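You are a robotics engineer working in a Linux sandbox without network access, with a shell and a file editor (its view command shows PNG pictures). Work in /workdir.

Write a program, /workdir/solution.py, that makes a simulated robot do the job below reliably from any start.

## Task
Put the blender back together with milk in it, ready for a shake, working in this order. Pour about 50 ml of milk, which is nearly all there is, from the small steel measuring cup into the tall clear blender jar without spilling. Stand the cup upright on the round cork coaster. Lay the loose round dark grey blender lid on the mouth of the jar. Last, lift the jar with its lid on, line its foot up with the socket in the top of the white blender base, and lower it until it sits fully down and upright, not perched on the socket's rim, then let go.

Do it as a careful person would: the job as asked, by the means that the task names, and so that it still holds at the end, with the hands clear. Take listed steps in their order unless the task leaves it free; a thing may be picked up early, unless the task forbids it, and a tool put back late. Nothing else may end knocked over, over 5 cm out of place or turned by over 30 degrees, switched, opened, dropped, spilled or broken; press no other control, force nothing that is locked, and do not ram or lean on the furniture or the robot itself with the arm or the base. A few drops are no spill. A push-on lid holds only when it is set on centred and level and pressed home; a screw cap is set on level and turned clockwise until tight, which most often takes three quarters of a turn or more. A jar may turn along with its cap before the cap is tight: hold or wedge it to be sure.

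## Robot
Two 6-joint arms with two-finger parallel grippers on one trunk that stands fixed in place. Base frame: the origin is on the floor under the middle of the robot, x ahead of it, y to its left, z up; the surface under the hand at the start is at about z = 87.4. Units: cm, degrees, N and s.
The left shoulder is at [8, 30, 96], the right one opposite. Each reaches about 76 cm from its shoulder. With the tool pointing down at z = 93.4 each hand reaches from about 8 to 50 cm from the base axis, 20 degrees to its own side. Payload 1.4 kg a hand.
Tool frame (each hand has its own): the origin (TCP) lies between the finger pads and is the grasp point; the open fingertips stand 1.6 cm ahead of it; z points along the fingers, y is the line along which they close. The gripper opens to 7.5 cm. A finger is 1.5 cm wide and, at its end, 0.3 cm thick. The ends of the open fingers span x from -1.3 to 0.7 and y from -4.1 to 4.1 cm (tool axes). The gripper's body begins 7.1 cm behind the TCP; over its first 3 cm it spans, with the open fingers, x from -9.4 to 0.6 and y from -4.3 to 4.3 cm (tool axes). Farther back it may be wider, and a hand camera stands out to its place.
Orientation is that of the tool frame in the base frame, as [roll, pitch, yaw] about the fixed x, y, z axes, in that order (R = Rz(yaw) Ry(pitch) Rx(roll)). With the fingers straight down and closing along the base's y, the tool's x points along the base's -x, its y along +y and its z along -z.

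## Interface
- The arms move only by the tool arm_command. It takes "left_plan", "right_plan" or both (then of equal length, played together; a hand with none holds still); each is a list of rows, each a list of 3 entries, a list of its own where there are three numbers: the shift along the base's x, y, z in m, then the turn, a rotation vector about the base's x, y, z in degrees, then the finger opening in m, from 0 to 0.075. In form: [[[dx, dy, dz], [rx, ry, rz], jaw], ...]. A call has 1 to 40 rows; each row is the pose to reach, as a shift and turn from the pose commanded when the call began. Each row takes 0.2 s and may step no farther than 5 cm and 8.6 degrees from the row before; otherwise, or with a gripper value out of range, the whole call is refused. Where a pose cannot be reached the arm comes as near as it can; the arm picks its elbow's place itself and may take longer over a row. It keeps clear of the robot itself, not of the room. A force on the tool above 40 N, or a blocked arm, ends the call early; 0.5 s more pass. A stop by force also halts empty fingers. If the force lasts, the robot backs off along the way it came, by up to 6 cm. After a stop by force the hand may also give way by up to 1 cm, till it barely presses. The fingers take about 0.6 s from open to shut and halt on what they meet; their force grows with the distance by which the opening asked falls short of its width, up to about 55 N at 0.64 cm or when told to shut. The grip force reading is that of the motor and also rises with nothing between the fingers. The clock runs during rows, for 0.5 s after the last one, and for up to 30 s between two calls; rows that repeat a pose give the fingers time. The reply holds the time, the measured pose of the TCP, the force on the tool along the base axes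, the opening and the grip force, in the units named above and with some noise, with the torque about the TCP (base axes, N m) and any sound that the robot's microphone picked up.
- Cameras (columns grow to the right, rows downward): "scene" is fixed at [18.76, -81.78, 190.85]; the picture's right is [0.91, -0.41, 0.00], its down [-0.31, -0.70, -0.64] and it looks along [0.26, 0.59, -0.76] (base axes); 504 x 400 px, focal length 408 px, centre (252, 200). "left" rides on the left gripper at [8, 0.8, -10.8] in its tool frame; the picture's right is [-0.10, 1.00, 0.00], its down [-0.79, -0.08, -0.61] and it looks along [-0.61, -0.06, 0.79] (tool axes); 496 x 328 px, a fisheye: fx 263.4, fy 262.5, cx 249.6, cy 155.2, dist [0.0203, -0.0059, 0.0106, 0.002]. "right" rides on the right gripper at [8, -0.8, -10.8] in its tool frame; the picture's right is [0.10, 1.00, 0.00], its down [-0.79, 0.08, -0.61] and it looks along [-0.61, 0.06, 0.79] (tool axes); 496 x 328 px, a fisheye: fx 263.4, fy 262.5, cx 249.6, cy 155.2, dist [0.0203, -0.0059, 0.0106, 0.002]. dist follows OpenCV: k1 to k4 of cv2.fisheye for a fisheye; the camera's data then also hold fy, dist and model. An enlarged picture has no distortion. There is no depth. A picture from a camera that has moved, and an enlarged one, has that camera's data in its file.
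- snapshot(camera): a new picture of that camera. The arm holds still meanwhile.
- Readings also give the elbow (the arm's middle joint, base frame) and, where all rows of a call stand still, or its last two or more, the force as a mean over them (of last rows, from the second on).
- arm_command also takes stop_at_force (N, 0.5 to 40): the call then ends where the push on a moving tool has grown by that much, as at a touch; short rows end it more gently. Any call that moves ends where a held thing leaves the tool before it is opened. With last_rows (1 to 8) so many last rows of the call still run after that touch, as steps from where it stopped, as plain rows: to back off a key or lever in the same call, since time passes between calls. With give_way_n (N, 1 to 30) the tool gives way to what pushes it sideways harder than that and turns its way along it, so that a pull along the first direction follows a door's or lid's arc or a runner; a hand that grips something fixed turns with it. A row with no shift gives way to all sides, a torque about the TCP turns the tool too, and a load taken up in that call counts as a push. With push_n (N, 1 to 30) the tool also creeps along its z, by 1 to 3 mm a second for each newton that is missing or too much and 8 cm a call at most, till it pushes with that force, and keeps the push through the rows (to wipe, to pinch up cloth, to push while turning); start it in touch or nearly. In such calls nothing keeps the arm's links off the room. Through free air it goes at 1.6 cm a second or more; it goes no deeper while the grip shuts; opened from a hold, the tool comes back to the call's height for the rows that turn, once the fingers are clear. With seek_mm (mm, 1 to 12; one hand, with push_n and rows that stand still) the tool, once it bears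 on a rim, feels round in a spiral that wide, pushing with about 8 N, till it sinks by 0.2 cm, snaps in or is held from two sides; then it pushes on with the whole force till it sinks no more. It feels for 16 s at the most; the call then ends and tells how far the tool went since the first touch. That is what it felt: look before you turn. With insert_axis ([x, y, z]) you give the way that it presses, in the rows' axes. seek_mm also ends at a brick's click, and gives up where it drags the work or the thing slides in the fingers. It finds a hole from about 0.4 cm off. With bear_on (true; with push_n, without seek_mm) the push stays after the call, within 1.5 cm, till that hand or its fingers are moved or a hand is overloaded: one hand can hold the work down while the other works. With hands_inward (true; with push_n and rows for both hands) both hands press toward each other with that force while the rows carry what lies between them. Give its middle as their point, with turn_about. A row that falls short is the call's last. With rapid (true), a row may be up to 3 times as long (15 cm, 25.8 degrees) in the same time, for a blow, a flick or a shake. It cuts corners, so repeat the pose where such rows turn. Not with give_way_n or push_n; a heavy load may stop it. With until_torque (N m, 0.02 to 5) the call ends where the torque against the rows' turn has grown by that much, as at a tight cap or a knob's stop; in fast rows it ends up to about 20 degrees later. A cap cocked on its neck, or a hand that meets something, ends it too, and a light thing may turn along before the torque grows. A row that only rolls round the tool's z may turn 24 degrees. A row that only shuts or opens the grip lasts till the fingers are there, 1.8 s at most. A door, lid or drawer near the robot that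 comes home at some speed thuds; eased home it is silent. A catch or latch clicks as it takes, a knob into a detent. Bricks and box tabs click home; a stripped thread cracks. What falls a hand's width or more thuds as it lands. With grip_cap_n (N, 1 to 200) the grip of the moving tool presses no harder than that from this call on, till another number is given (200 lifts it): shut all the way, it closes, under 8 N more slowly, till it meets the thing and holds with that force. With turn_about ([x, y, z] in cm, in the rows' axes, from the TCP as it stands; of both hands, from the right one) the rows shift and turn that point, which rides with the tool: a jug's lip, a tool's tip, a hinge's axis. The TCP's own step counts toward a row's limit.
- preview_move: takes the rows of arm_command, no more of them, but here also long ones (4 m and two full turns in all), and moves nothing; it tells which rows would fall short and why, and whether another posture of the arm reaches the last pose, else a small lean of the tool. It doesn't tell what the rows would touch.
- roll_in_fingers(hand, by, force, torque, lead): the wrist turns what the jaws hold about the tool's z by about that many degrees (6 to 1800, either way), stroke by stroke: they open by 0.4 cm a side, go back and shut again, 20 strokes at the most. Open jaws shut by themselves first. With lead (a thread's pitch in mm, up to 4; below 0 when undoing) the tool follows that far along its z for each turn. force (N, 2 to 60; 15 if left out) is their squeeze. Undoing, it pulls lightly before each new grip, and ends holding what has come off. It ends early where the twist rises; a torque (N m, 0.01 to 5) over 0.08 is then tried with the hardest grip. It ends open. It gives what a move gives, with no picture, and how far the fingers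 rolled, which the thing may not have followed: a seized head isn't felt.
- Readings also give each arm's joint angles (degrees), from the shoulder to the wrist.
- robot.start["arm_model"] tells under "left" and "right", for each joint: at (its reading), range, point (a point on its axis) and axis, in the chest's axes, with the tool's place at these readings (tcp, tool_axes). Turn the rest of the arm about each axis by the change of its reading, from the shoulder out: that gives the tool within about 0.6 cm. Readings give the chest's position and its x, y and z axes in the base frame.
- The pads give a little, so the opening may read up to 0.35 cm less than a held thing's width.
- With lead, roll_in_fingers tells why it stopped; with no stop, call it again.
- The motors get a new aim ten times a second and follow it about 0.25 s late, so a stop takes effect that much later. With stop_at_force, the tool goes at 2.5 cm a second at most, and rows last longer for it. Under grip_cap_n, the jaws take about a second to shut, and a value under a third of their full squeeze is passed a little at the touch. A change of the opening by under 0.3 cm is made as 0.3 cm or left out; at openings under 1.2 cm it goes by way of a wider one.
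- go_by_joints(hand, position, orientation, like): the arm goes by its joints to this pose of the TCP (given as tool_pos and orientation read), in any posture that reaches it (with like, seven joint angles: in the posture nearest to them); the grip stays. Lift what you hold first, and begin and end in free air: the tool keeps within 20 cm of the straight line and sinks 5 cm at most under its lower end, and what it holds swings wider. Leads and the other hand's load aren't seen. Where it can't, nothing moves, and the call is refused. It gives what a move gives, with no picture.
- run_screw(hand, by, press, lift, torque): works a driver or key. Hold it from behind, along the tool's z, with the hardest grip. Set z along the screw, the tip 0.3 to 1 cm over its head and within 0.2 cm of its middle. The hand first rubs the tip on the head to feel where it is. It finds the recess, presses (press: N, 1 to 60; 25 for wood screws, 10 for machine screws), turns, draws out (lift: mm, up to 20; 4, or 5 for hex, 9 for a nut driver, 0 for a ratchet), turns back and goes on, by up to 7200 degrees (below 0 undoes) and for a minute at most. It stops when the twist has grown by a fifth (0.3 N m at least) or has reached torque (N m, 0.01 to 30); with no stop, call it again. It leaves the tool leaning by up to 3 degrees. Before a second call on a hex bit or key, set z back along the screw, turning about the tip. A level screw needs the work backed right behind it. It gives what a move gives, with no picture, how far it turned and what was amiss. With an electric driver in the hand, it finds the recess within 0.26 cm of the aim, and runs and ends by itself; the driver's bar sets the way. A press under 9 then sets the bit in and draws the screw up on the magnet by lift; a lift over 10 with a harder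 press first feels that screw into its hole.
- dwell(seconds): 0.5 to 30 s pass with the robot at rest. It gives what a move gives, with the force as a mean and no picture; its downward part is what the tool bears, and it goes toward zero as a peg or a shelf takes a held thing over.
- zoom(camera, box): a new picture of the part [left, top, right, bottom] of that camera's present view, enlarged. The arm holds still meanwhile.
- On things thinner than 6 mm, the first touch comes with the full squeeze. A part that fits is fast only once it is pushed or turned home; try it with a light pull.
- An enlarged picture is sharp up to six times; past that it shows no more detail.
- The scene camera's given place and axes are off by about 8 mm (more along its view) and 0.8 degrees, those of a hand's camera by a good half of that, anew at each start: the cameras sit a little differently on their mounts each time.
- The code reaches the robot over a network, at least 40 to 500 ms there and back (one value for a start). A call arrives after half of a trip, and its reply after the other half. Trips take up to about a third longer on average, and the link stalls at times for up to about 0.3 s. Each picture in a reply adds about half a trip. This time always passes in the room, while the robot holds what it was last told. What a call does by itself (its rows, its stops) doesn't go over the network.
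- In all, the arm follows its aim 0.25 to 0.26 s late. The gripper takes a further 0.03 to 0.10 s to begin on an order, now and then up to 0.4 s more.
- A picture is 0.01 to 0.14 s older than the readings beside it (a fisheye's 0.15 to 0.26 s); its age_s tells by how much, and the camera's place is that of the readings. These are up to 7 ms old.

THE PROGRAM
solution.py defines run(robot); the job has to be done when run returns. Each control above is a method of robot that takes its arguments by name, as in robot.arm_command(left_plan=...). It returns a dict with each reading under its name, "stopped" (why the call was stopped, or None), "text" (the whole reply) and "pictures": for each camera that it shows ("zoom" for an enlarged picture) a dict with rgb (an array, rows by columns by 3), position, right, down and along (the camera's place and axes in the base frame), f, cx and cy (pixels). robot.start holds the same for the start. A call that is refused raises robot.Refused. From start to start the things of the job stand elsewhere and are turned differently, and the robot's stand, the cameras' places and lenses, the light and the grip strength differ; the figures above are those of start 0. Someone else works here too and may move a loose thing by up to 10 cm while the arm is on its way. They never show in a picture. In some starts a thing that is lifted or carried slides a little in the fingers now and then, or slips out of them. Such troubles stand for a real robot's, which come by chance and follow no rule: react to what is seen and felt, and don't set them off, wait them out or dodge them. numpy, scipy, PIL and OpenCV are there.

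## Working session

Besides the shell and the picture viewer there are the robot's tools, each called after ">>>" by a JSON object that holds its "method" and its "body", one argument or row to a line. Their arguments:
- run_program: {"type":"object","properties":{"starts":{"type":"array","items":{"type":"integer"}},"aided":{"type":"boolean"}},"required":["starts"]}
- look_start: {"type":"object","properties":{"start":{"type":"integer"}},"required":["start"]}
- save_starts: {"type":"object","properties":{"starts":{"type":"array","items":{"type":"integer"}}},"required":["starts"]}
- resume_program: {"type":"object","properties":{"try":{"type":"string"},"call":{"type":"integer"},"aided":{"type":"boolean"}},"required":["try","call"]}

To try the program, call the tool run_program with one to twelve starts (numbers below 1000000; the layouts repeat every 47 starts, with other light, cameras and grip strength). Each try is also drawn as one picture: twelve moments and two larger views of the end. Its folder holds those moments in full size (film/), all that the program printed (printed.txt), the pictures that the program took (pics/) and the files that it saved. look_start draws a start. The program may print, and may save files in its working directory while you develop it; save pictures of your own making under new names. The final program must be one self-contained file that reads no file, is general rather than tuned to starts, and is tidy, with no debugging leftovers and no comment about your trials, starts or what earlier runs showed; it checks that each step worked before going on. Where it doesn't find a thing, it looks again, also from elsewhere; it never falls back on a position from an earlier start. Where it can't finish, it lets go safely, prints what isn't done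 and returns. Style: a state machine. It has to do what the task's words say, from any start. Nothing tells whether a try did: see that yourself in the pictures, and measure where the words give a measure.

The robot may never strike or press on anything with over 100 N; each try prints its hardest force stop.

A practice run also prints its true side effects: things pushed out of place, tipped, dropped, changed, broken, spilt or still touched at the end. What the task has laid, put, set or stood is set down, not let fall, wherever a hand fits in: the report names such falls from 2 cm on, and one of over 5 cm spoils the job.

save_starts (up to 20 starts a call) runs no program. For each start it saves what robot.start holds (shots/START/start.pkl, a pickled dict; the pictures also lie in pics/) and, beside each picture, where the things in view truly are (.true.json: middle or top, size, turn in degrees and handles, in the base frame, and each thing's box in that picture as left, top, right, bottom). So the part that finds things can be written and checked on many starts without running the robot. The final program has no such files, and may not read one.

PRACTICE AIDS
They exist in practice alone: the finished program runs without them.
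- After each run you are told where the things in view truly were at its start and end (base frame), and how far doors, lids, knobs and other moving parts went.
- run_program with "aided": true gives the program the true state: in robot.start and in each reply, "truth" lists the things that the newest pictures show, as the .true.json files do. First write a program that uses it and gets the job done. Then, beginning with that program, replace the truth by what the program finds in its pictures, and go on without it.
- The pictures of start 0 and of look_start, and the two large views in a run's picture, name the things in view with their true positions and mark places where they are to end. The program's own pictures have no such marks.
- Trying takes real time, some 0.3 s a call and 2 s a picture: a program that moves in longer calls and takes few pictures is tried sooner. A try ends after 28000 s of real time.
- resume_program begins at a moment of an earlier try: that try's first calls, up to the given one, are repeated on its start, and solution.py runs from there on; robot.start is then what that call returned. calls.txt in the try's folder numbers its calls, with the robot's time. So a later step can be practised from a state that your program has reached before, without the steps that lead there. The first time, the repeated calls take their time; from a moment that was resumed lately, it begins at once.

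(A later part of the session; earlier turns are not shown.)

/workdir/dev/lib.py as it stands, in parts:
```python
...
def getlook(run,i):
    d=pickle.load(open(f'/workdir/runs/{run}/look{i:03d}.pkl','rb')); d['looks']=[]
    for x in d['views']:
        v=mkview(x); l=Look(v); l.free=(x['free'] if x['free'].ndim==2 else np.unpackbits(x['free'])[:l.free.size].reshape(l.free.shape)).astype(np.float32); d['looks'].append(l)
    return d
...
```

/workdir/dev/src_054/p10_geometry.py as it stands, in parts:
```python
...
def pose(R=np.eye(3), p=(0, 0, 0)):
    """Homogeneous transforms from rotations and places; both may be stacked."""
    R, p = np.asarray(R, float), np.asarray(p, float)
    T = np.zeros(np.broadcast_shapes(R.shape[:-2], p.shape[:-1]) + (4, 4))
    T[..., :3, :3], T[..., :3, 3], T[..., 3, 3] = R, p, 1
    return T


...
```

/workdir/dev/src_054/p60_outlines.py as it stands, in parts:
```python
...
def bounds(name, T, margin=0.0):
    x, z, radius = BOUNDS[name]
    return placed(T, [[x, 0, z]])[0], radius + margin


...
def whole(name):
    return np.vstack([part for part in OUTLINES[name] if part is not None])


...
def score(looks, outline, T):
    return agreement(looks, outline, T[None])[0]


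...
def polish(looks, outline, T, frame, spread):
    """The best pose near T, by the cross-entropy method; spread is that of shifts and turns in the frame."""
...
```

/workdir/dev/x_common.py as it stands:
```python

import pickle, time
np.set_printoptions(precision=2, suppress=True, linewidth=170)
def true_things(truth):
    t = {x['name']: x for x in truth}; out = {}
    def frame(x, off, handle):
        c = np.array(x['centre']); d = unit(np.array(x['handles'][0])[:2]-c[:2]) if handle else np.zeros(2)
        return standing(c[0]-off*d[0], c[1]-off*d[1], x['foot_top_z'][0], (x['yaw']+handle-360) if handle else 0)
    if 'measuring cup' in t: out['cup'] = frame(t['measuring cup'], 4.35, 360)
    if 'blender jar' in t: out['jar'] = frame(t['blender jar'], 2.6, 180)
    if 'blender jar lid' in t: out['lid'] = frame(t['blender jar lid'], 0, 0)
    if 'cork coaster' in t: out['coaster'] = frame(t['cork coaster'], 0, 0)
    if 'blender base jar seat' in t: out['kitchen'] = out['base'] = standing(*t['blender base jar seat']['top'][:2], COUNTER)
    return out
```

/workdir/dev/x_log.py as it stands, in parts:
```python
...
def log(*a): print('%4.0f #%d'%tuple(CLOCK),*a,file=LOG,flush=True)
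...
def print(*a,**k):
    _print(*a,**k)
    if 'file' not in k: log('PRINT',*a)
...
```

```bash
cd /workdir; cat src/p50_camera.py src/p55_calibration.py; cat dev/x_log.py; cat dev/lib.py
```

```text
# ---------------------------------------------------------------- pictures


class View:
    """A picture with its lens and the pose T of its camera (x right, y down, z along)."""

    def __init__(self, picture, T=None):
        self.rgb = np.ascontiguousarray(picture["rgb"])
        self.grey = cv2.cvtColor(self.rgb, cv2.COLOR_RGB2GRAY).astype(np.float32)
        u, _, vt = np.linalg.svd(np.array([picture["right"], picture["down"], picture["along"]]).T)
        self.given = pose(u @ vt, picture["position"])
        self.T = self.given if T is None else T
        self.focal = np.array([picture["f"], picture.get("fy", picture["f"])])
        self.centre = np.array([picture["cx"], picture["cy"]]) - 0.5
        self.fisheye = np.array(picture["dist"]) if picture.get("model") == "fisheye" else None
        self.size = np.array(self.grey.shape[::-1])

    @property
    def eye(self):
        return self.T[:3, 3]

    def _stretch(self, angle):
        return 1 + np.polyval(np.r_[self.fisheye[::-1], 0], angle * angle)

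    def project(self, X, T=None):
        T = self.T if T is None else T
        d = (X - T[:3, 3]) @ T[:3, :3]
        if self.fisheye is None:
            return d[..., :2] / np.maximum(d[..., 2:], 1e-3) * self.focal + self.centre
        r = np.hypot(d[..., 0], d[..., 1]) + 1e-9
        angle = np.minimum(np.arctan2(r, d[..., 2]), 1.6)
        return d[..., :2] * (angle * self._stretch(angle) / r)[..., None] * self.focal + self.centre

    def ground(self, X, T):
        """Where points seen on the counter lie if the camera stands at T instead."""
        d = (X - self.eye) @ self.T[:3, :3] @ T[:3, :3].T
        return T[:3, 3] + d * (COUNTER - T[2, 3]) / d[..., 2:]

    def inside(self, uv, border=2):
        return ((uv > border) & (uv < self.size - 1 - border)).all(-1)


def hidden(eye, X, balls, margin=0.3):
    """Which of the points X (n, 3) lie behind one of the balls, seen from the eye."""
    far = np.linalg.norm(X - eye, axis=-1, keepdims=True)
    c = balls[:, :3] - eye
    depth = (X - eye) / far @ c.T
    aside = (c * c).sum(-1) - depth ** 2
    return ((depth > 0.5) & (depth < far) & (aside < (balls[:, 3] + margin) ** 2)).any(-1)


class CounterMap:
    """The counter's grain seen from above by the scene camera; hand pictures are located on it."""

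    CELL = 0.125
    CORNER = np.array([28.0, -80.0])
    GRID = np.dstack(np.meshgrid(np.arange(28, 84, CELL), np.arange(-80, 52, CELL), COUNTER))

    def __init__(self, views):
        grey, self.known = np.zeros(self.GRID.shape[:2], np.float32), np.zeros(self.GRID.shape[:2], bool)
        for view in views:
            top, seen = self._from_above(view)
            grey[seen] = top[seen]
            self.known |= seen
        self.grain = self._grain(grey, self.known)
        self.sift = cv2.SIFT_create(contrastThreshold=0.03)
        self.spots, self.marks = self._features(self.grain, self.known)

    def _points(self, cells):
        return np.c_[np.asarray(cells) * self.CELL + self.CORNER, np.full(len(cells), COUNTER)]

    def _from_above(self, view):
        uv = view.project(self.GRID).astype(np.float32)
        top = cv2.remap(view.grey, uv, None, cv2.INTER_CUBIC)
        d = self.GRID - view.eye
        pixel = (d * d).sum(-1) / np.abs(d[..., 2]) / view.focal[0]
        return top, view.inside(uv) & (pixel < 0.55) & (top > 0.3 * np.percentile(view.grey, 80))

    @staticmethod
    def _grain(grey, seen):
        weight, log = seen.astype(np.float32), np.log(np.maximum(grey, 8))
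        mean = cv2.GaussianBlur(log * weight, (0, 0), 12) / (cv2.GaussianBlur(weight, (0, 0), 12) + 1e-6)
        return np.clip(128 + 260 * cv2.GaussianBlur((log - mean) * weight, (0, 0), 1.2), 0, 255).astype(np.uint8)

    def _features(self, grain, seen):
        keys, marks = self.sift.detectAndCompute(grain, cv2.erode(seen.astype(np.uint8), np.ones((7, 7))))
        return np.array([k.pt for k in keys]), marks

    def _feature_pairs(self, view):
        top, seen = self._from_above(view)
        spots, marks = self._features(self._grain(top, seen), seen)
        if len(spots) < 12:
            return [], []
        near = cdist(spots, self.spots) < 12 / self.CELL
        unlike = cdist(marks, self.marks) + 1e4 * ~near
        best, rows = np.argsort(unlike, 1)[:, :2], np.arange(len(spots))
        good = unlike[rows, best[:, 0]] < 0.85 * unlike[rows, best[:, 1]]
        if good.sum() < 12:
            return [], []
        a, b = spots[good], self.spots[best[good, 0]]
        agree = cv2.findHomography(a, b, cv2.RANSAC, 3.0, maxIters=5000)[1].ravel() > 0
        return a[agree], b[agree]

    def _patch_pairs(self, view, half=12, search=5):
        top, seen = self._from_above(view)
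        grain, wide = self._grain(top, seen), half + search
        usable = cv2.blur((seen & self.known).astype(np.float32), (2 * half + 1,) * 2) > 0.95
        a, b = [], []
        for y, x in np.argwhere(usable[wide:-wide:half, wide:-wide:half]) * half + wide:
            c = cv2.matchTemplate(self.grain[y - wide:y + wide + 1, x - wide:x + wide + 1],
                                  grain[y - half:y + half + 1, x - half:x + half + 1], cv2.TM_CCOEFF_NORMED)
            _, best, _, (i, j) = cv2.minMaxLoc(c)
            if best < 0.8 or min(i, j) == 0 or max(i, j) == 2 * search:
                continue
            c = c[j - 1:j + 2, i - 1:i + 2]
            mixed = (c[2, 2] + c[0, 0] - c[2, 0] - c[0, 2]) / 4
            curve = np.array([[c[1, 2] + c[1, 0] - 2 * best, mixed], [mixed, c[2, 1] + c[0, 1] - 2 * best]])
            if np.linalg.eigvalsh(curve).max() < -0.01:
                slope = np.array([c[1, 2] - c[1, 0], c[2, 1] - c[0, 1]]) / 2
                a.append([x, y])
                b.append(np.array([x + i - search, y + j - search]) - np.linalg.solve(curve, slope))
        return a, b

    def locate(self, view):
        """Corrects view.T by the grain. Gives the matched pixels and places, or None."""
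        for pairs in (self._feature_pairs, self._patch_pairs, self._patch_pairs):
            a, b = pairs(view)
            if len(a) < 20:
                return None
            uv, X, T = view.project(self._points(a)), self._points(b), view.T
            fit = least_squares(lambda x: (view.project(X, nudge(T, x)) - uv).ravel(), np.zeros(6),
                                loss="cauchy", f_scale=0.5)
            view.T = nudge(T, fit.x)
        good = np.linalg.norm(fit.fun.reshape(-1, 2), axis=1) < 1.0
        return (uv[good], X[good]) if good.sum() >= 45 else None


def true_cameras(scene, arms, sightings):
    """Finds the true pose of the scene camera and sets the errors of the arms.

    A sighting is (arm, joint angles, hand view, pixels, places on the counter as the scene view shows them).
    """
    given, starts = scene.given, [view.T for _, _, view, _, _ in sightings]
    own = {arm: slice(6 + 15 * i, 21 + 15 * i) for i, arm in enumerate(arms)}
    shared = 6 + 15 * len(arms)
    spread = np.r_[[0.8] * 6, np.tile(Arm.ERROR_SPREAD, len(arms))]

    def misfit(i, x):
        arm, q, view, uv, X = sightings[i]
        C, model = nudge(starts[i], x[shared + 6 * i:][:6]), arm.camera(q, x[own[arm]])
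        off = (view.project(scene.ground(X, nudge(given, x[:6])), C) - uv).ravel() / 0.35
        return np.r_[off / (1 + off * off / 4) ** 0.25, (C[:3, 3] - model[:3, 3]) / 0.1, turn_between(model, C) / 0.25]

    x = np.r_[scene.eye - given[:3, 3], turn_between(given, scene.T), *(arm.errors for arm in arms),
              np.zeros(6 * len(sightings))]
    for _ in range(5):
        weight = np.r_[spread ** -2, np.zeros(len(x) - shared)]
        normal, slope = np.diag(weight), weight * x
        for i, (arm, *_) in enumerate(sightings):
            columns, r = np.r_[0:6, own[arm], shared + 6 * i + np.arange(6)], misfit(i, x)
            J = np.stack([misfit(i, x + 1e-4 * (np.arange(len(x)) == c)) - r for c in columns], 1) / 1e-4
            normal[np.ix_(columns, columns)] += J.T @ J
            slope[columns] += J.T @ r
        x -= np.linalg.solve(normal, slope)
    for arm in arms:
        arm.errors = x[own[arm]]
    return nudge(given, x[:6])



import pickle, time, os
np.set_printoptions(precision=2, suppress=True, linewidth=170)
LOG=open('log.txt','w'); DUMP=[]; CLOCK=[0,0]; T0=time.time(); PICS=[0]
def log(*a): print('%4.0f #%d'%tuple(CLOCK),*a,file=LOG,flush=True)
_print=print
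def print(*a,**k):
    _print(*a,**k)
    if 'file' not in k: log('PRINT',*a)
def fmt(T): return '(%.2f,%.2f,%.2f h%.1f t%.1f)'%(*T[:3,3],heading_of(T),tilt_of(T))
class Spy:
    def __init__(s, robot): s.r=robot; s.start=robot.start; s.Refused=robot.Refused; s.truth={x['name']:x for x in robot.start.get('truth',[])}
    def __getattr__(s, k):
        def f(**kw):
            r=getattr(s.r,k)(**kw); CLOCK[1]+=1; PICS[0]+=k in('zoom','snapshot')
            if 'time_s' in r: CLOCK[0]=r['time_s']; s.force={h:r.get(h+'_grip_force') for h in SIDE}
            if r.get('stopped'): log('STOPPED',k,r['stopped'])
            for line in r.get('text','').split('\n'):
                if 'sound' in line.lower() or 'hear' in line.lower(): log('SOUND',line[:200])
            for x in r.get('truth',[]): s.truth[x['name']]=x
            return r
        return f
NAMES={'jar':'blender jar','closed jar':'blender jar','cup':'measuring cup','lid':'blender jar lid','coaster':'cork coaster','base':'blender base jar seat'}
def tru(name):
    x=JOB.robot.truth.get(NAMES[name])
    return '' if not x else 'TRUE %s y%s t%s z%s'%(x.get('centre',x.get('top')),x.get('yaw'),x.get('tilt'),x.get('foot_top_z',[0])[0])
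def dump(kind,name,looks,T):
    views=[dict({k:v for k,v in l.view.__dict__.items() if k!='grey'},free=np.packbits(l.free>0)) for l in looks]
    pickle.dump(dict(kind=kind,name=name,views=views,T=T,truth=dict(JOB.robot.truth),things=dict(JOB.things),tool=[a.tool() for a in JOB.arms]),open('look%03d.pkl'%len(DUMP),'wb')); DUMP.append(kind); return 'L%d'%(len(DUMP)-1)
def each(looks,o,T): return np.array([score([l],o,T) for l in looks])
def wrap(cls,name,before=None,after=None):
    f=getattr(cls,name)
    def g(self,*a,**k):
        if before: before(self,*a,**k)
        r=f(self,*a,**k)
        if after: after(self,r,*a,**k)
        return r
    g.__name__=name; setattr(cls,name,g)
_fit=fit_standing
def fit_standing(looks,name,T,reach):
    F,sure=_fit(looks,name,T,reach)
    if reach!=0.5: log('fit',name,fmt(F),'d',(F-T)[:2,3],'sure %.2f'%sure,*[each(looks,o,F) for o in OUTLINES[name] if o is not None],tru(name),dump('fit',name,looks,F))
    return F,sure
_looks=Body.looks
def looks_(self,*a,**k):
    self.last_looks=_looks(self,*a,**k); return self.last_looks
Body.looks=looks_
def b_held(self,*a): self.before=self.held_pose()
def a_held(self,r,*a):
    T=self.held_pose(); n=self.held.name; L=self.last_looks
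    log('held',n,fmt(T),'d',(T-self.before)[:3,3],turn_between(self.before,T).round(1),each(L,whole(n),T),'w',self.held.arm.width,'F',self.robot.force[self.held.arm.hand],tru(n),dump('held',n,L,T))
wrap(Hands,'see_held',b_held,a_held)
def b_ref(self,n,**k): self.before=self.things[n]
for _k in('refine','see_askew'): wrap(Body,_k,b_ref,lambda s,r,n,_k=_k,**k: log(_k,n,bool(r),fmt(s.things[n]),'d',(s.things[n]-s.before)[:3,3],each(s.last_looks,OUTLINES[n][0],s.things[n]),tru(n),dump(_k,n,s.last_looks,s.things[n])))
_missing=missing
def missing(looks,n,T):
    r=_missing(looks,n,T)
    if r: log('missing?',n,matched(looks,OUTLINES[n][0],T[None],0.06)[:,0],tru(n),dump('missing',n,looks,T))
    return r
def gname(name,g):
    if 'jar' in name: return 'b%.0f/l%.0f/z%.0f'%(wrapped(bearing(g.T[:3,2])-180),np.degrees(np.arccos(-g.T[2,2])),g.T[2,3])
    return ('rim' if g.cost>=2 else 'hdl')+'%.0f'%np.degrees(np.arccos(-g.T[2,2]))
wrap(Hands,'plan',None,lambda s,m,n,*a: log('plan',n,'%.1f'%m.cost,m.arm.hand,gname(n,m.grip),None if m.place is None else fmt(m.place)))
wrap(Hands,'lower',None,lambda s,r,T: log('lowered',(s.held_pose()-T)[:3,3]))
wrap(Arm,'set_jaw',None,lambda s,r,j,*a: j or log('closed',s.width,'F',s.robot.force[s.hand]))
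def b_sock(s,a): s.before_errors=a.errors.copy()
wrap(Job,'post_at_socket',b_sock,lambda s,r,a: log('helper',bool(r),(a.errors-s.before_errors)[6:9],'eye',a.camera()[:3,3].round(),'base',fmt(s.things['base']),each(s.last_looks,whole('base'),s.things['base']),dump('base','base',s.last_looks,s.things['base'])))
wrap(Job,'calibrate',None,lambda s,r: [log('cal',a.hand,len(s.sightings[a.hand]),a.errors.round(1)) for a in s.arms])
wrap(Job,'measure_milk',None,lambda s,r: log('milk %.1f'%r,[round(float(milk_seen([l],s.things['cup']) or -1),1) for l in s.last_looks],dump('milk','cup',s.last_looks,s.things['cup'])))
def save_job(self,name):
    d={k:v for k,v in self.__dict__.items() if k not in('survey','robot','arms','counter','sightings','held','way_out','failed_grips','last_looks','scene')}
    d['_arms']=[{k:v for k,v in a.__dict__.items() if k!='robot'} for a in self.arms]; d['_views']=[self.scene.__dict__]
    h=self.held; d['_held']=h and (h.name,self.arms.index(h.arm),tuple(h.grip),h.T); d['_state']=name; d['_clock']=list(CLOCK)
    pickle.dump(d,open('state%d.pkl'%CLOCK[1],'wb'))
def enter(name):
    def f(self):
        if self.calibrated and name not in('recover','give_up'): self.arms[0].by_rows([self.arms[0].aim]); save_job(self,name)
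        log('==',name,'real %.0f cpu %.0f pics %d'%(time.time()-T0,time.process_time(),PICS[0]))
    return f
for n in 'survey calibrate take_cup pour stand_cup check_milk place_jar take_lid lay_lid take_jar seat_jar inspect recover free_hand give_up'.split(): wrap(Job,n,enter(n))
RESUME=None
def run(robot):
    global JOB
    spy=Spy(robot)
    if not RESUME: JOB=Job(spy); return JOB.run()
    d=pickle.load(open(RESUME,'rb')); JOB=Job(spy) if 0 else Job.__new__(Job); JOB.robot=spy
    def made(cls,x): o=cls.__new__(cls); o.__dict__.update(x); return o
    JOB.arms=[made(Arm,dict(a,robot=spy)) for a in d.pop('_arms')]; JOB.scene=made(View,d.pop('_views')[0])
    h=d.pop('_held'); JOB.held=h and Held(h[0],JOB.arms[h[1]],Grip(*h[2]) if isinstance(h[2],tuple) else GRIPS[h[0]][h[2]],h[3]); JOB.way_out=None; JOB.failed_grips=[]
    state=d.pop('_state'); CLOCK[:]=d.pop('_clock'); JOB.__dict__.update(d); JOB.survey=getattr(JOB,state); JOB.run()
import glob, sys, pickle, json, os, time
exec(''.join(open(f).read() for f in sorted(glob.glob('/workdir/src/p*.py'))), globals())
np.set_printoptions(precision=2, suppress=True, linewidth=170)
def load(s): return pickle.load(open(f'/workdir/shots/{s}/start.pkl','rb'))
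def truth(s): return {x['name']:x for x in json.load(open(f'/workdir/shots/{s}/pics/000_scene.true.json'))['things']}
def tile(ims,n,path='/workdir/dev/a.png'):
    ims=list(ims); h=max(i.shape[0] for i in ims); w=max(i.shape[1] for i in ims)
    ims=[np.dstack([i]*3) if i.ndim==2 else i for i in ims]
    ims=[cv2.copyMakeBorder(i,0,h-i.shape[0],0,w-i.shape[1],0) for i in ims]
    while len(ims)%n: ims.append(ims[0]*0)
    cv2.imwrite(path,np.vstack([np.hstack(ims[i:i+n]) for i in range(0,len(ims),n)])[...,::-1])
def mkview(d):
    v=View.__new__(View); v.__dict__.update(d); return v
def data(s,run='029'):
    d=pickle.load(open(f'/workdir/runs/{run}_start{s}/data.pkl','rb')); return d['th'],[mkview(x) for x in d['strips']],{k:mkview(x) for k,x in d['views'].items()}
SS=[0,2,5,8,11,12,17,19,23,27,31,38]
def small(im,f): return cv2.resize(im,None,fx=f,fy=f,interpolation=cv2.INTER_AREA)
def draw(view,outline,T,f=2,col=(255,0,0),im=None):
    im=cv2.resize(view.rgb,None,fx=f,fy=f,interpolation=cv2.INTER_CUBIC) if im is None else im
    X=placed(T,outline[:,:3]); way=outline[:,3:6]@T[:3,:3].T; te=(view.eye-T[:3,3])@T[:3,:3]-outline[:,:3]
    sh=((te*outline[:,6:9]).sum(-1)>=0)&((te*outline[:,9:12]).sum(-1)>=0); X=silhouette(X,way,outline[:,12:13],view.eye)
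    for u,v in (view.project(X)[sh]+0.5)*f-0.5: cv2.circle(im,(int(u*16),int(v*16)),12,col,-1,cv2.LINE_AA,4)
    return im
exec(open('/workdir/dev/x_common.py').read())
class FakeRobot:
    def __init__(s,start): s.start=start
def layout(s):
    st=load(s); arms=[Arm(FakeRobot(st),h) for h in ('right','left')]
    return true_things(json.load(open(f'/workdir/shots/{s}/pics/000_scene.true.json'))['things']),arms,np.array(st['pictures']['scene']['position'])
def fmt(T): return '(%.0f,%.0f,%.0f)'%(T[0,3],T[1,3],heading_of(T))
def gname(name,g):
    if name=='jar': return 'b%.0f/l%.0f/z%.0f'%(wrapped(bearing(g.T[:3,2])-180),np.degrees(np.arccos(-g.T[2,2])),g.T[2,3])
    return ('rim' if g.cost>=2 else 'hdl')+'%.0f'%np.degrees(np.arccos(-g.T[2,2]))
def getlook(run,i):
    d=pickle.load(open(f'/workdir/runs/{run}/look{i:03d}.pkl','rb')); d['looks']=[]
    for x in d['views']:
        v=mkview(x); l=Look(v); l.free=(x['free'] if x['free'].ndim==2 else np.unpackbits(x['free'])[:l.free.size].reshape(l.free.shape)).astype(np.float32); d['looks'].append(l)
    return d
def overlay(l,o,T,f=1.3,im=None,col=(255,0,0)):
    if im is None:
        im=l.view.rgb.copy(); im[l.free==0,2]=np.minimum(im[l.free==0,2].astype(int)+50,255); im=cv2.resize(im,None,fx=f,fy=f,interpolation=cv2.INTER_CUBIC)
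    return draw(l.view,o,T,f,col,im)
def getjob(path):
    d=pickle.load(open('/workdir/runs/'+path,'rb')); J=Job.__new__(Job); J.robot=None
    def made(cls,x): o=cls.__new__(cls); o.__dict__.update(x); return o
    J.arms=[made(Arm,dict(a,robot=None)) for a in d.pop('_arms')]; J.scene,*J.strips=[made(View,v) for v in d.pop('_views')]
    h=d.pop('_held'); J.held=h and Held(h[0],J.arms[h[1]],Grip(*h[2]) if isinstance(h[2],tuple) else GRIPS[h[0]][min(h[2],len(GRIPS[h[0]])-1)],h[3]); J.way_out=None; J.failed_grips=[]; J.__dict__.update(d); return J
```

```bash
cd /workdir/dev; cat > st2.py <<'E'
from lib import *
import re,collections
S=collections.defaultdict(list)
def free(d):
    looks,T,name=d['looks'],d['T'],d['name']; o=whole(name)
    F=polish(looks,o,T,pose(looks[0].view.T[:3,:3],bounds(name,T)[0]),[0.2,0.2,2.0,1.0,1.0,0.7])
    G=polish(looks,o,T,pose(p=bounds(name,T)[0]),[0.3,0.3,0.5,1.2,1.2,0])
    return score(looks,o,T),score(looks,o,G),score(looks,o,F)
for f in ['../runs/054_start478/log.txt','../runs/043_start26/log.txt','../runs/054_start472/log.txt','../runs/049_start36/log.txt','../runs/043_start21/log.txt']:
    n=0
    for l in open(f):
        m=re.search(r'(fit) (\w+|closed jar) \(([-\d.]+),([-\d.]+),([-\d.]+) .*?\[([-\d.]+)\](?: \[[-\d.]+\])? TRUE \[([-\d.]+), ([-\d.]+), ([-\d.]+).* L(\d+)',l)
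        if not m: continue
        n+=1
        if n>22: break
        d=np.hypot(float(m[3])-float(m[7]),float(m[4])-float(m[8]))
        print(f.split('/')[2],m[10],m[2],'%.1f'%d,np.array(free(getlook(f.split('/')[2],int(m[10])))))
E
OMP_NUM_THREADS=1 python st2.py
```

```text
054_start478 0 base 3.7 [0.48 0.57 0.63]
054_start478 1 jar 3.5 [0.47 0.55 0.55]
054_start478 2 cup 5.7 [0.61 0.63 0.66]
054_start478 3 lid 4.0 [0.35 0.6  0.7 ]
054_start478 4 lid 5.7 [0.19 0.2  0.2 ]
054_start478 5 lid 5.3 [0.16 0.19 0.17]
054_start478 6 lid 2.6 [0.41 0.51 0.62]
054_start478 7 lid 2.7 [0.33 0.48 0.61]
054_start478 8 lid 2.2 [0.38 0.57 0.56]
054_start478 9 lid 2.1 [0.32 0.59 0.49]
054_start478 10 lid 3.3 [0.36 0.45 0.46]
054_start478 11 lid 3.4 [0.32 0.38 0.34]
054_start478 12 lid 0.5 [0.41 0.64 0.6 ]
054_start478 13 lid 0.6 [0.34 0.58 0.51]
054_start478 14 lid 5.8 [0.18 0.18 0.18]
054_start478 15 lid 10.4 [0.21 0.22 0.22]
054_start478 16 lid 35.8 [0.25 0.27 0.27]
054_start478 17 lid 23.8 [0.18 0.19 0.17]
054_start478 18 lid 45.6 [0.2  0.21 0.2 ]
054_start478 19 lid 62.6 [0.21 0.21 0.21]
054_start478 22 lid 3.8 [0.37 0.6  0.71]
054_start478 23 lid 5.8 [0.19 0.19 0.21]
043_start26 0 base 3.3 [0.35 0.55 0.56]
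043_start26 1 base 20.0 [0.26 0.28 0.28]
043_start26 2 base 20.7 [0.24 0.26 0.25]
043_start26 3 base 3.3 [0.35 0.54 0.57]
043_start26 4 base 20.6 [0.27 0.26 0.3 ]
043_start26 5 base 21.6 [0.24 0.27 0.27]
043_start26 6 base 3.2 [0.34 0.53 0.56]
043_start26 7 base 20.8 [0.25 0.27 0.28]
043_start26 8 base 21.5 [0.24 0.24 0.25]
043_start26 9 base 3.2 [0.34 0.53 0.54]
043_start26 10 base 20.5 [0.26 0.28 0.27]
043_start26 11 base 32.8 [0.26 0.27 0.27]
043_start26 12 base 3.3 [0.34 0.55 0.58]
043_start26 13 base 21.6 [0.24 0.24 0.26]
043_start26 14 base 20.5 [0.26 0.28 0.29]
043_start26 15 base 3.2 [0.34 0.53 0.57]
043_start26 16 base 20.6 [0.25 0.25 0.27]
043_start26 17 base 32.7 [0.25 0.26 0.26]
043_start26 18 base 3.2 [0.34 0.54 0.55]
043_start26 19 base 20.1 [0.26 0.32 0.29]
043_start26 20 base 21.2 [0.24 0.25 0.25]
043_start26 21 base 3.2 [0.35 0.53 0.57]
054_start472 0 base 0.6 [0.38 0.55 0.57]
054_start472 1 jar 3.4 [0.31 0.41 0.47]
054_start472 2 cup 3.9 [0.63 0.66 0.68]
054_start472 3 lid 0.3 [0.54 0.72 0.83]
054_start472 4 coaster 1.0 [0.86 0.93 0.94]
049_start36 0 base 1.7 [0.59 0.6  0.61]
049_start36 1 jar 1.8 [0.44 0.52 0.54]
049_start36 2 cup 5.5 [0.54 0.54 0.53]
049_start36 3 lid 2.2 [0.69 0.74 0.76]
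049_start36 4 coaster 0.8 [0.95 0.96 0.96]
049_start36 14 cup 5.3 [0.46 0.48 0.48]
049_start36 15 cup 5.3 [0.56 0.57 0.55]
043_start21 0 base 0.8 [0.58 0.62 0.62]
043_start21 1 jar 2.5 [0.39 0.48 0.51]
043_start21 2 cup 3.2 [0.64 0.64 0.67]
043_start21 3 lid 1.1 [0.66 0.76 0.78]
043_start21 4 coaster 1.2 [0.94 0.94 0.94]
043_start21 53 closed jar 64.4 [0.24 0.24 0.24]
043_start21 54 closed jar 34.6 [0.18 0.2  0.2 ]
043_start21 55 closed jar 43.2 [0.22 0.24 0.24]
043_start21 60 closed jar 64.1 [0.25 0.25 0.25]
043_start21 61 closed jar 34.6 [0.17 0.19 0.19]
043_start21 62 closed jar 43.1 [0.21 0.22 0.22]
043_start21 67 closed jar 64.1 [0.24 0.26 0.26]
043_start21 68 closed jar 34.6 [0.17 0.2  0.19]
043_start21 69 closed jar 30.6 [0.2  0.21 0.2 ]
043_start21 74 closed jar 64.3 [0.25 0.24 0.24]
043_start21 75 closed jar 34.6 [0.18 0.21 0.21]
043_start21 76 closed jar 43.3 [0.23 0.23 0.23]
043_start21 81 closed jar 64.1 [0.26 0.26 0.27]
043_start21 82 closed jar 34.6 [0.18 0.19 0.19]
043_start21 83 closed jar 39.3 [0.22 0.25 0.22]
043_start21 88 closed jar 64.4 [0.23 0.24 0.23]
043_start21 89 closed jar 34.6 [0.18 0.2  0.19]
```

```bash
cd /workdir/runs; for r in 051_start* 054_start*; do echo "$r: $(grep -h ' milk [0-9]' $r/log.txt | sed 's/.* milk //; s/ L[0-9]*//' | tr '\n' ' ') | $(awk '/== pour/{p=1} /== stand_cup/{p=0} p && /held cup/' $r/log.txt | tail -1 | sed 's/.*held cup (\([^)]*\)).*TRUE/\1 TRUE/' | cut -c1-90)"; done; grep -n "MOST_TILT\|def pouring" -A0 ../src/*.py; sed -n '/^def pouring/,/^def /p' ../src/p65_plans.py
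```

```text
051_start21: 67.3 [67.7, 67.4] 12.9 [14.9, -1.0]  | 40.54,4.16,118.63 h-150.0 t69.3 TRUE [37.7, -0.4, 119.5] y-150.0 t71 z114.9 L20
051_start33: 66.6 [66.7, 66.7] 4.3 [-1.0, 4.3]  | 51.28,8.68,118.85 h150.0 t70.8 TRUE [45.2, 8.1, 119.6] y150.0 t71 z114.9 L27
051_start36: 65.4 [63.7, 65.7] 15.0 [-1.0, 15.0]  | 48.04,-14.82,119.03 h-134.9 t72.5 TRUE [42.6, -16.9, 119.7] y-135.0 t73 z115.2 L34
051_start37: 67.3 [-1.0, 67.3] 14.6 [14.8, 14.0]  | 41.35,0.52,118.93 h-153.0 t69.5 TRUE [37.3, -3.7, 120.1] y-153.0 t71 z115.2 L38
051_start39: 66.5 [-1.0, 66.5] 12.8 [10.6, 15.5]  | 45.19,-2.49,118.89 h-162.1 t70.3 TRUE [41.0, -5.6, 119.7] y-161.0 t71 z114.9 L41
051_start40: 66.1 [-1.0, 66.1] 10.8 [10.3, 7.8]  | 39.99,2.99,118.30 h-151.3 t71.1 TRUE [37.8, -1.8, 119.6] y-152.0 t72 z114.4 L27
051_start41: 66.0 [-1.0, 66.0] 10.3 [12.0, 1.5]  | 43.84,2.23,118.97 h-149.5 t71.3 TRUE [40.7, -2.2, 119.8] y-150.0 t72 z114.9 L29
051_start42: 66.5 [-1.0, 66.5] 15.9 [17.3, 15.0]  | 45.92,-2.06,118.95 h-165.1 t69.2 TRUE [41.5, -5.8, 119.8] y-164.0 t71 z115.2 L20
051_start43: 66.7 [71.3, 65.7] 13.4 [13.3, -1.0]  | 41.88,-1.93,118.82 h-164.7 t68.6 TRUE [38.5, -5.2, 119.5] y-164.0 t71 z114.6 L20
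051_start44: 62.6 [-1.0, 62.6] 10.7 [10.7, 10.0]  | 52.68,-8.05,119.51 h-138.6 t75.9 TRUE [47.0, -9.2, 120.0] y-139.0 t76 z115.6 L23
051_start45: 65.6 [65.6] 0.0 [5.2, 0.5]  | 42.40,6.63,118.99 h-149.3 t69.9 TRUE [40.0, 2.5, 119.7] y-149.0 t71 z115.1 L20
051_start46: 69.5 [65.4, 69.9] 17.4 [-1.0, 17.6]  | 44.62,0.71,118.75 h-150.1 t68.0 TRUE [41.9, -4.0, 119.6] y-150.0 t69 z115.0 L27
054_start470: 62.5 [-1.0, 60.7] 3.5 [1.4, -1.0]  | 55.52,-23.08,119.04 h-165.2 t73.4 TRUE [49.4, -22.3, 119.8] y-166.0 t74 z115.2 L30
054_start471: 66.7 [-1.0, 66.7] 14.6 [15.3, 8.9]  | 50.48,-7.53,119.04 h-165.7 t68.5 TRUE [46.5, -10.8, 119.8] y-165.0 t70 z114.8 L21
054_start472: 63.7 [68.2, 62.9] 1.3 [1.3]  | 46.67,8.23,118.53 h-135.7 t71.1 TRUE [44.3, 3.0, 119.3] y-136.0 t74 z114.7 L20
054_start473: 65.4 [-1.0, 65.1] 10.4 [12.3, 6.4]  | 48.35,-3.58,119.05 h-165.2 t69.8 TRUE [44.7, -7.6, 119.9] y-165.0 t71 z115.3 L40
054_start474: 66.9 [65.6, 67.5] 15.2 [-1.0, 15.2]  | 46.54,6.93,118.88 h-135.4 t67.6 TRUE [44.4, 2.0, 119.8] y-136.0 t69 z115.2 L27
054_start475: 67.1 [-1.0, 67.3] 19.0 [-1.0, 20.1]  | 49.90,-15.82,119.12 h-134.7 t69.9 TRUE [44.6, -17.5, 119.7] y-136.0 t70 z115.0 L44
054_start476: 67.2 [-1.0, 67.2] 15.0 [15.1, 15.1]  | 45.99,6.24,118.97 h-150.1 t68.7 TRUE [43.9, 1.5, 119.7] y-150.0 t69 z115.0 L20
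054_start477: 63.4 [68.7, 58.6] 3.8 [-1.0, -1.0]  | 49.43,-11.68,119.04 h-150.7 t74.0 TRUE [43.8, -11.6, 119.9] y-151.0 t74 z115.2 L19
054_start478:  | 
054_start479: 67.2 [-1.0, 67.2] 15.4 [14.3, 17.0]  | 47.58,-1.43,118.87 h134.4 t69.6 TRUE [43.0, -0.2, 119.6] y134.0 t70 z115.0 L27
054_start480: 66.9 [65.7, 67.3] 18.5 [-1.0, 18.7]  | 47.55,-3.64,118.97 h-164.7 t68.9 TRUE [44.0, -7.4, 119.8] y-163.0 t69 z115.3 L35
054_start481: 66.6 [65.8, 67.8] 17.1 [16.2, 17.3]  | 44.39,5.95,118.58 h-134.9 t70.5 TRUE [42.0, 1.1, 119.3] y-135.0 t71 z114.7 L20
../src/p65_plans.py:33:LIFT, OVER_RIM, MOST_TILT, DIP, MOVE_COST = 2.5, SOCKET_DEPTH + 1.8, 97.0, 7.0, 4.0
--
../src/p65_plans.py:94:def pouring(jar, grip, heading, tilt):
--
../src/p65_plans.py:104:    cups = np.array([pouring(things["jar"], grip, HEADINGS, tilt) for tilt in (0, 35, 70, MOST_TILT)])
--
../src/p90_job.py:122:        onset, last = tilt_that_leaves(self.milk + 15), tilt_that_leaves(kept) if kept > 2 else MOST_TILT
def pouring(jar, grip, heading, tilt):
    """The pose of the cup as it pours toward a heading, with all of it above the jar's mouth."""
    R = spin(2, heading) @ spin(1, tilt) @ spin(2, -grip.lip)
    high = JAR_HEIGHT + np.maximum(1.8, 1.4 + CUP_HEIGHT * np.cos(np.radians(tilt)))
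    lip = jar[:3, 3] + spin(2, heading) @ [-1.5, 0, 0] + np.multiply.outer(high, UP)
    return pose(R, lip - R @ spin(2, grip.lip) @ [CUP_RIM, 0, CUP_HEIGHT])


def pour_strain(arm, grip, things):
```

```bash
cd /workdir; cat src/p80_hands.py
```

```text
# ---------------------------------------------------------------- taking, carrying and putting down

# Weight in N and the place of its centre.
LOADS = {"cup": (1.2, [1, 0, 2]), "lid": (1.0, [0, 0, 1.3]),
         "jar": (5.5, [0.5, 0, 9]), "closed jar": (6.4, [0.5, 0, 11])}
# What a thing is meant to rest on, and how high that is.
RESTS = {"cup": ("coaster", COASTER_TOP), "lid": ("jar", LID_ON_JAR[2, 3]), "closed jar": ("base", SOCKET_FLOOR)}
# The usual shifts and turns of a thing in the fingers, in the tool's axes.
SLIDE = np.array([0.25, 0.12, 0.25, 1.2, 3.0, 1.2])
PAUSES = (24, 11)


class Hands(Body):
    """Handles one thing at a time."""

    def __init__(self, robot):
        super().__init__(robot)
        self.failed_grips, self.way_out = [], None

    def plan(self, name, finish_with, finish_from=lambda poses: np.zeros(len(poses))):
        T = self.held_pose() if self.held else self.things[name]

        def usable(arm, grip):
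            if self.held:
                return 0.0 if arm is self.held.arm and grip is self.held.grip else np.inf
            failures = sum(arm is a and grip is g for a, g in self.failed_grips)
            return grip_strain(arm, grip, T[None], without(self.things, name))[0] + 1.0 * failures

        pairs = list(product(self.arms, GRIPS[name])) + ([(self.held.arm, self.held.grip)] if self.held else [])
        move = plan_move(name, T, pairs, self.things, finish_with, finish_from, usable)
        if not np.isfinite(move.cost):
            raise Trouble(f"no grip on the {name} leads to its goal")
        return move

    def make(self, name, move):
        """Takes the thing if need be, and puts it down where the move says; tells whether it is now in hand."""
        if not self.held:
            self.take(name, move.arm, move.grip)
        if move.place is not None:
            self.set_down(move.place)
        return self.held is not None

    def see_from(self, arm, name):
        """The pose of a thing as the hand that waits before it has to go by."""
        T, (body, handle) = self.things[name], OUTLINES[name]
        looks = self.looks(name, T, hand=arm)
        T = polish(looks, whole(name), T, T, [0.3, 0.3, 0.15, 0, 0, 0 if handle is None else 1.5])
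        if any(score(looks, part, T) < 0.8 * least for part, least in zip(OUTLINES[name], LEAST[name])):
            self.park(arm)
            self.spot_near(name)
            raise Moved(f"the {name} is not where the hand went for it")
        return T

    def take(self, name, arm, grip):
        self.park(self.other(arm))
        arm.set_jaw(grip.jaw)
        planned = self.things[name]
        self.failed_grips.append((arm, grip))
        self.go(arm, arm.joints(planned @ shifted(grip.T, grip.back)), PAUSES)
        T = self.see_from(arm, name)
        self.way_out = arm, T[:3, :3] @ grip.back, grip.jaw
        arm.settle(T @ shifted(grip.T, grip.back), 0.2)
        arm.follow([T @ shifted(grip.T, 0.25 * grip.back)], 1.5)
        arm.follow([T @ grip.T], 0.8)
        arm.settle(T @ grip.T)
        arm.set_jaw(0)
        if not grip.widths[0] < arm.width < grip.widths[1]:
            raise Trouble(f"the fingers did not close on the {name} as they should")
        self.held, self.way_out = Held(name, arm, grip, inv(arm.tool()) @ T), None
        del self.things[name]
        self.lift(shifted(T, LIFT * UP))
        self.check_grip()
        self.hold_at(shifted(T, LIFT * UP))
        self.failed_grips.pop()

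    def holds(self):
        return self.held.arm.width > 0.6 * self.held.grip.widths[0]

    def feel_held(self):
        if not self.holds():
            raise Trouble(f"the {self.held.name} has slipped out of the fingers")

    def see_held(self, helper=None):
        """Measures how the thing sits in the fingers, for it may have slid."""
        self.feel_held()
        name, arm, _, _ = self.held
        T, outline = self.held_pose(), whole(name)
        looks = self.looks(name, T, hand=None if helper else arm, helper=helper)
        fits = np.array([polish(looks, outline, T, arm.tool(), wider * SLIDE) for wider in (1, 2, 4)])
        best = fits[(matched(looks, outline, fits)[0] - [0, 0.01, 0.03]).argmax()]
        if score(looks, outline, best) > 0.7 * LEAST[name][0]:
            self.held = self.held._replace(T=inv(arm.tool()) @ best)

    def check_grip(self, helper=None):
        """Looks at the held thing; if it has slid far, the plans have to be made anew for the grip as it now is."""
        self.see_held(helper)
        name, _, grip, T = self.held
        slide, turned_by = T @ grip.T, angle_between(inv(T), grip.T)
        if np.linalg.norm(slide[:3, 3]) > 2.0 or turned_by > 7:
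            self.held = self.held._replace(grip=regripped(grip, inv(T)))
            raise (Askew if turned_by > 18 else Moved)(f"the {name} has slid in the fingers")

    def watch(self):
        super().watch()
        if self.held:
            self.check_grip()

    def bring(self, *poses, step=1.0, angle=2.5, touching=False):
        """Moves the held thing straight through some poses."""
        self.held.arm.follow([T @ inv(self.held.T) for T in poses], step, angle, touching)
        self.feel_held()

    def hold_at(self, T):
        self.held.arm.settle(T @ inv(self.held.T), 0.15 + 0.015 * self.held.arm.load[3])

    def carry(self, goal):
        """Takes the held thing around all obstacles to a pose, and as upright as it is there."""
        name, arm, _, in_tool = self.held
        self.park(self.other(arm))
        now, lean, others = self.held_pose(), inv(upright(goal)) @ goal, self.in_way_of(arm)
        start = shifted(upright(now) @ lean, np.clip(0.4 * angle_between(now, upright(now) @ lean) - 1, 0, 8) * UP)
        heading = heading_of(upright(now))
        room = min(arm.room(arm.joints(np.array([start, goal]) @ inv(in_tool))).min() - 0.5, -3)

        def tools(states):
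            return standing(*states.T) @ lean @ inv(in_tool)

        def gap_of(states):
            q, skin = arm.joints(tools(states)), moved_balls(standing(*states.T) @ lean, SKIN[name])
            gaps = [arm.gap(q, arm.width, self.things, others), room_gap(skin, self.things),
                    ball_gap(skin, others) - 2, box_distance(skin[..., :3], TRUNK).min(-1),
                    ball_gap(skin, arm.balls(q)[:, -len(UPPER_BALLS):])]
            return np.where(arm.room(q) > room, np.minimum.reduce(gaps), -99)

        short = wrapped(heading_of(upright(goal)) - heading)
        for change in (short, short - 360 * np.sign(short)):
            states = find_route(np.r_[start[:3, 3], heading], np.r_[goal[:3, 3], heading + change],
                                np.array([1, 1, 1, 4.0]), np.array([9, 10, 9, 25.0]), gap_of, self.rng)
            if states is not None:
                self.travel(arm, tools(states), 2.5, 5.0, PAUSES)
                return self.watch()
        raise Trouble(f"there is no free way for the {name}")

    def hover(self, T, helper=None):
        """Holds the thing exactly at a pose, going by how it is seen to sit in the fingers."""
        for _ in range(3):
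            self.check_grip(helper)
            near = self.held.arm.miss(T @ inv(self.held.T)) < 0.6
            self.hold_at(T)
            if near:
                return

    def lift(self, T):
        weight, centre = LOADS[self.held.name]
        self.held.arm.bear(weight, placed(self.held.T, [centre])[0])
        self.bring(T, step=0.8)

    def lower(self, T):
        """Lowers the thing to where it should rest and lets its support take the weight."""
        self.bring(shifted(T, -0.2 * UP), step=0.3)
        self.held.arm.bear(0)
        if self.held_pose()[2, 3] - T[2, 3] > 1.0:
            self.lift(shifted(T, LIFT * UP))
            raise Trouble(f"the {self.held.name} came to rest too high")

    def feel_down(self, poses, height):
        """Slides the held thing through the poses until it has sunk below a height."""
        for T in poses:
            if self.held_pose()[2, 3] > height:
                self.bring(T, step=0.4, angle=1.0, touching=True)

    def resting(self, name, T):
        """Where a thing comes to stand that leaves the hand at T."""
        under, height = RESTS.get(name, (None, 0))
        on_it = under in self.things and apart(T, self.things[under]) < 3
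        heading = 0 if OUTLINES[name][1] is None else heading_of(upright(T))
        return standing(T[0, 3], T[1, 3], COUNTER + on_it * height, heading)

    def let_go(self):
        name, arm, grip, _ = self.held
        self.things[name], self.held = self.resting(name, self.held_pose()), None
        self.way_out = arm, regripped(grip, arm.tool()).back, grip.jaw
        self.withdraw()

    def withdraw(self):
        """Opens the hand that is at a thing and draws it back."""
        (arm, way, jaw), self.way_out = self.way_out, None
        arm.relax()
        arm.set_jaw(jaw)
        arm.follow([shifted(arm.tool(), way)], 1.2)

    def right_jar(self):
        """Rights a jar that leans on the edge of its foot, by letting it turn in a light grip."""
        arm = self.held.arm
        arm.set_jaw(0, LIGHT_GRIP)
        try:
            for _ in range(8):
                T = self.held_pose()
                if tilt_of(T) < 10:
                    break
                T = T @ rocking(-T[2, :3], -min(tilt_of(T), 8))
                T[2, 3] = COUNTER + FOOT * np.sin(np.radians(tilt_of(T)))
                arm.follow([pose(arm.tool(arm.meant)[:3, :3], (T @ inv(self.held.T))[:3, 3])], 0.5, touching=True)
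                self.held = self.held._replace(T=inv(arm.tool()) @ T)
                self.see_held()
        finally:
            arm.set_jaw(0)
        if tilt_of(self.held_pose()) > 14:
            raise Trouble("the jar does not come upright")

    def set_down(self, T):
        name, arm, _, _ = self.held
        self.carry(shifted(T, LIFT * UP))
        self.hover(shifted(T, LIFT * UP))
        self.hold_at(shifted(T, 0.7 * UP))
        self.lower(T)
        if tilt_of(T) > 5:
            self.right_jar()
        self.let_go()
        if not self.refine(name, hand=arm):
            self.find(name)

    def put_aside(self):
        """Stands the held thing on the nearest free place that the hand reaches."""
        name, arm, grip, _ = self.held
        angles = (0, 10, 20, 30, 40) if "jar" in name else (0,)
        places, costs = map(np.concatenate, zip(*(leaning_places(name, arm, grip, self.things, a) for a in angles)))
        costs += apart(places, self.held_pose()) / 10
        if not np.isfinite(costs).any():
            raise Trouble(f"there is no free place for the {name}")
        self.failed_grips.append((arm, grip))
        self.set_down(places[(costs + self.rng.random(len(costs))).argmin()])
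```

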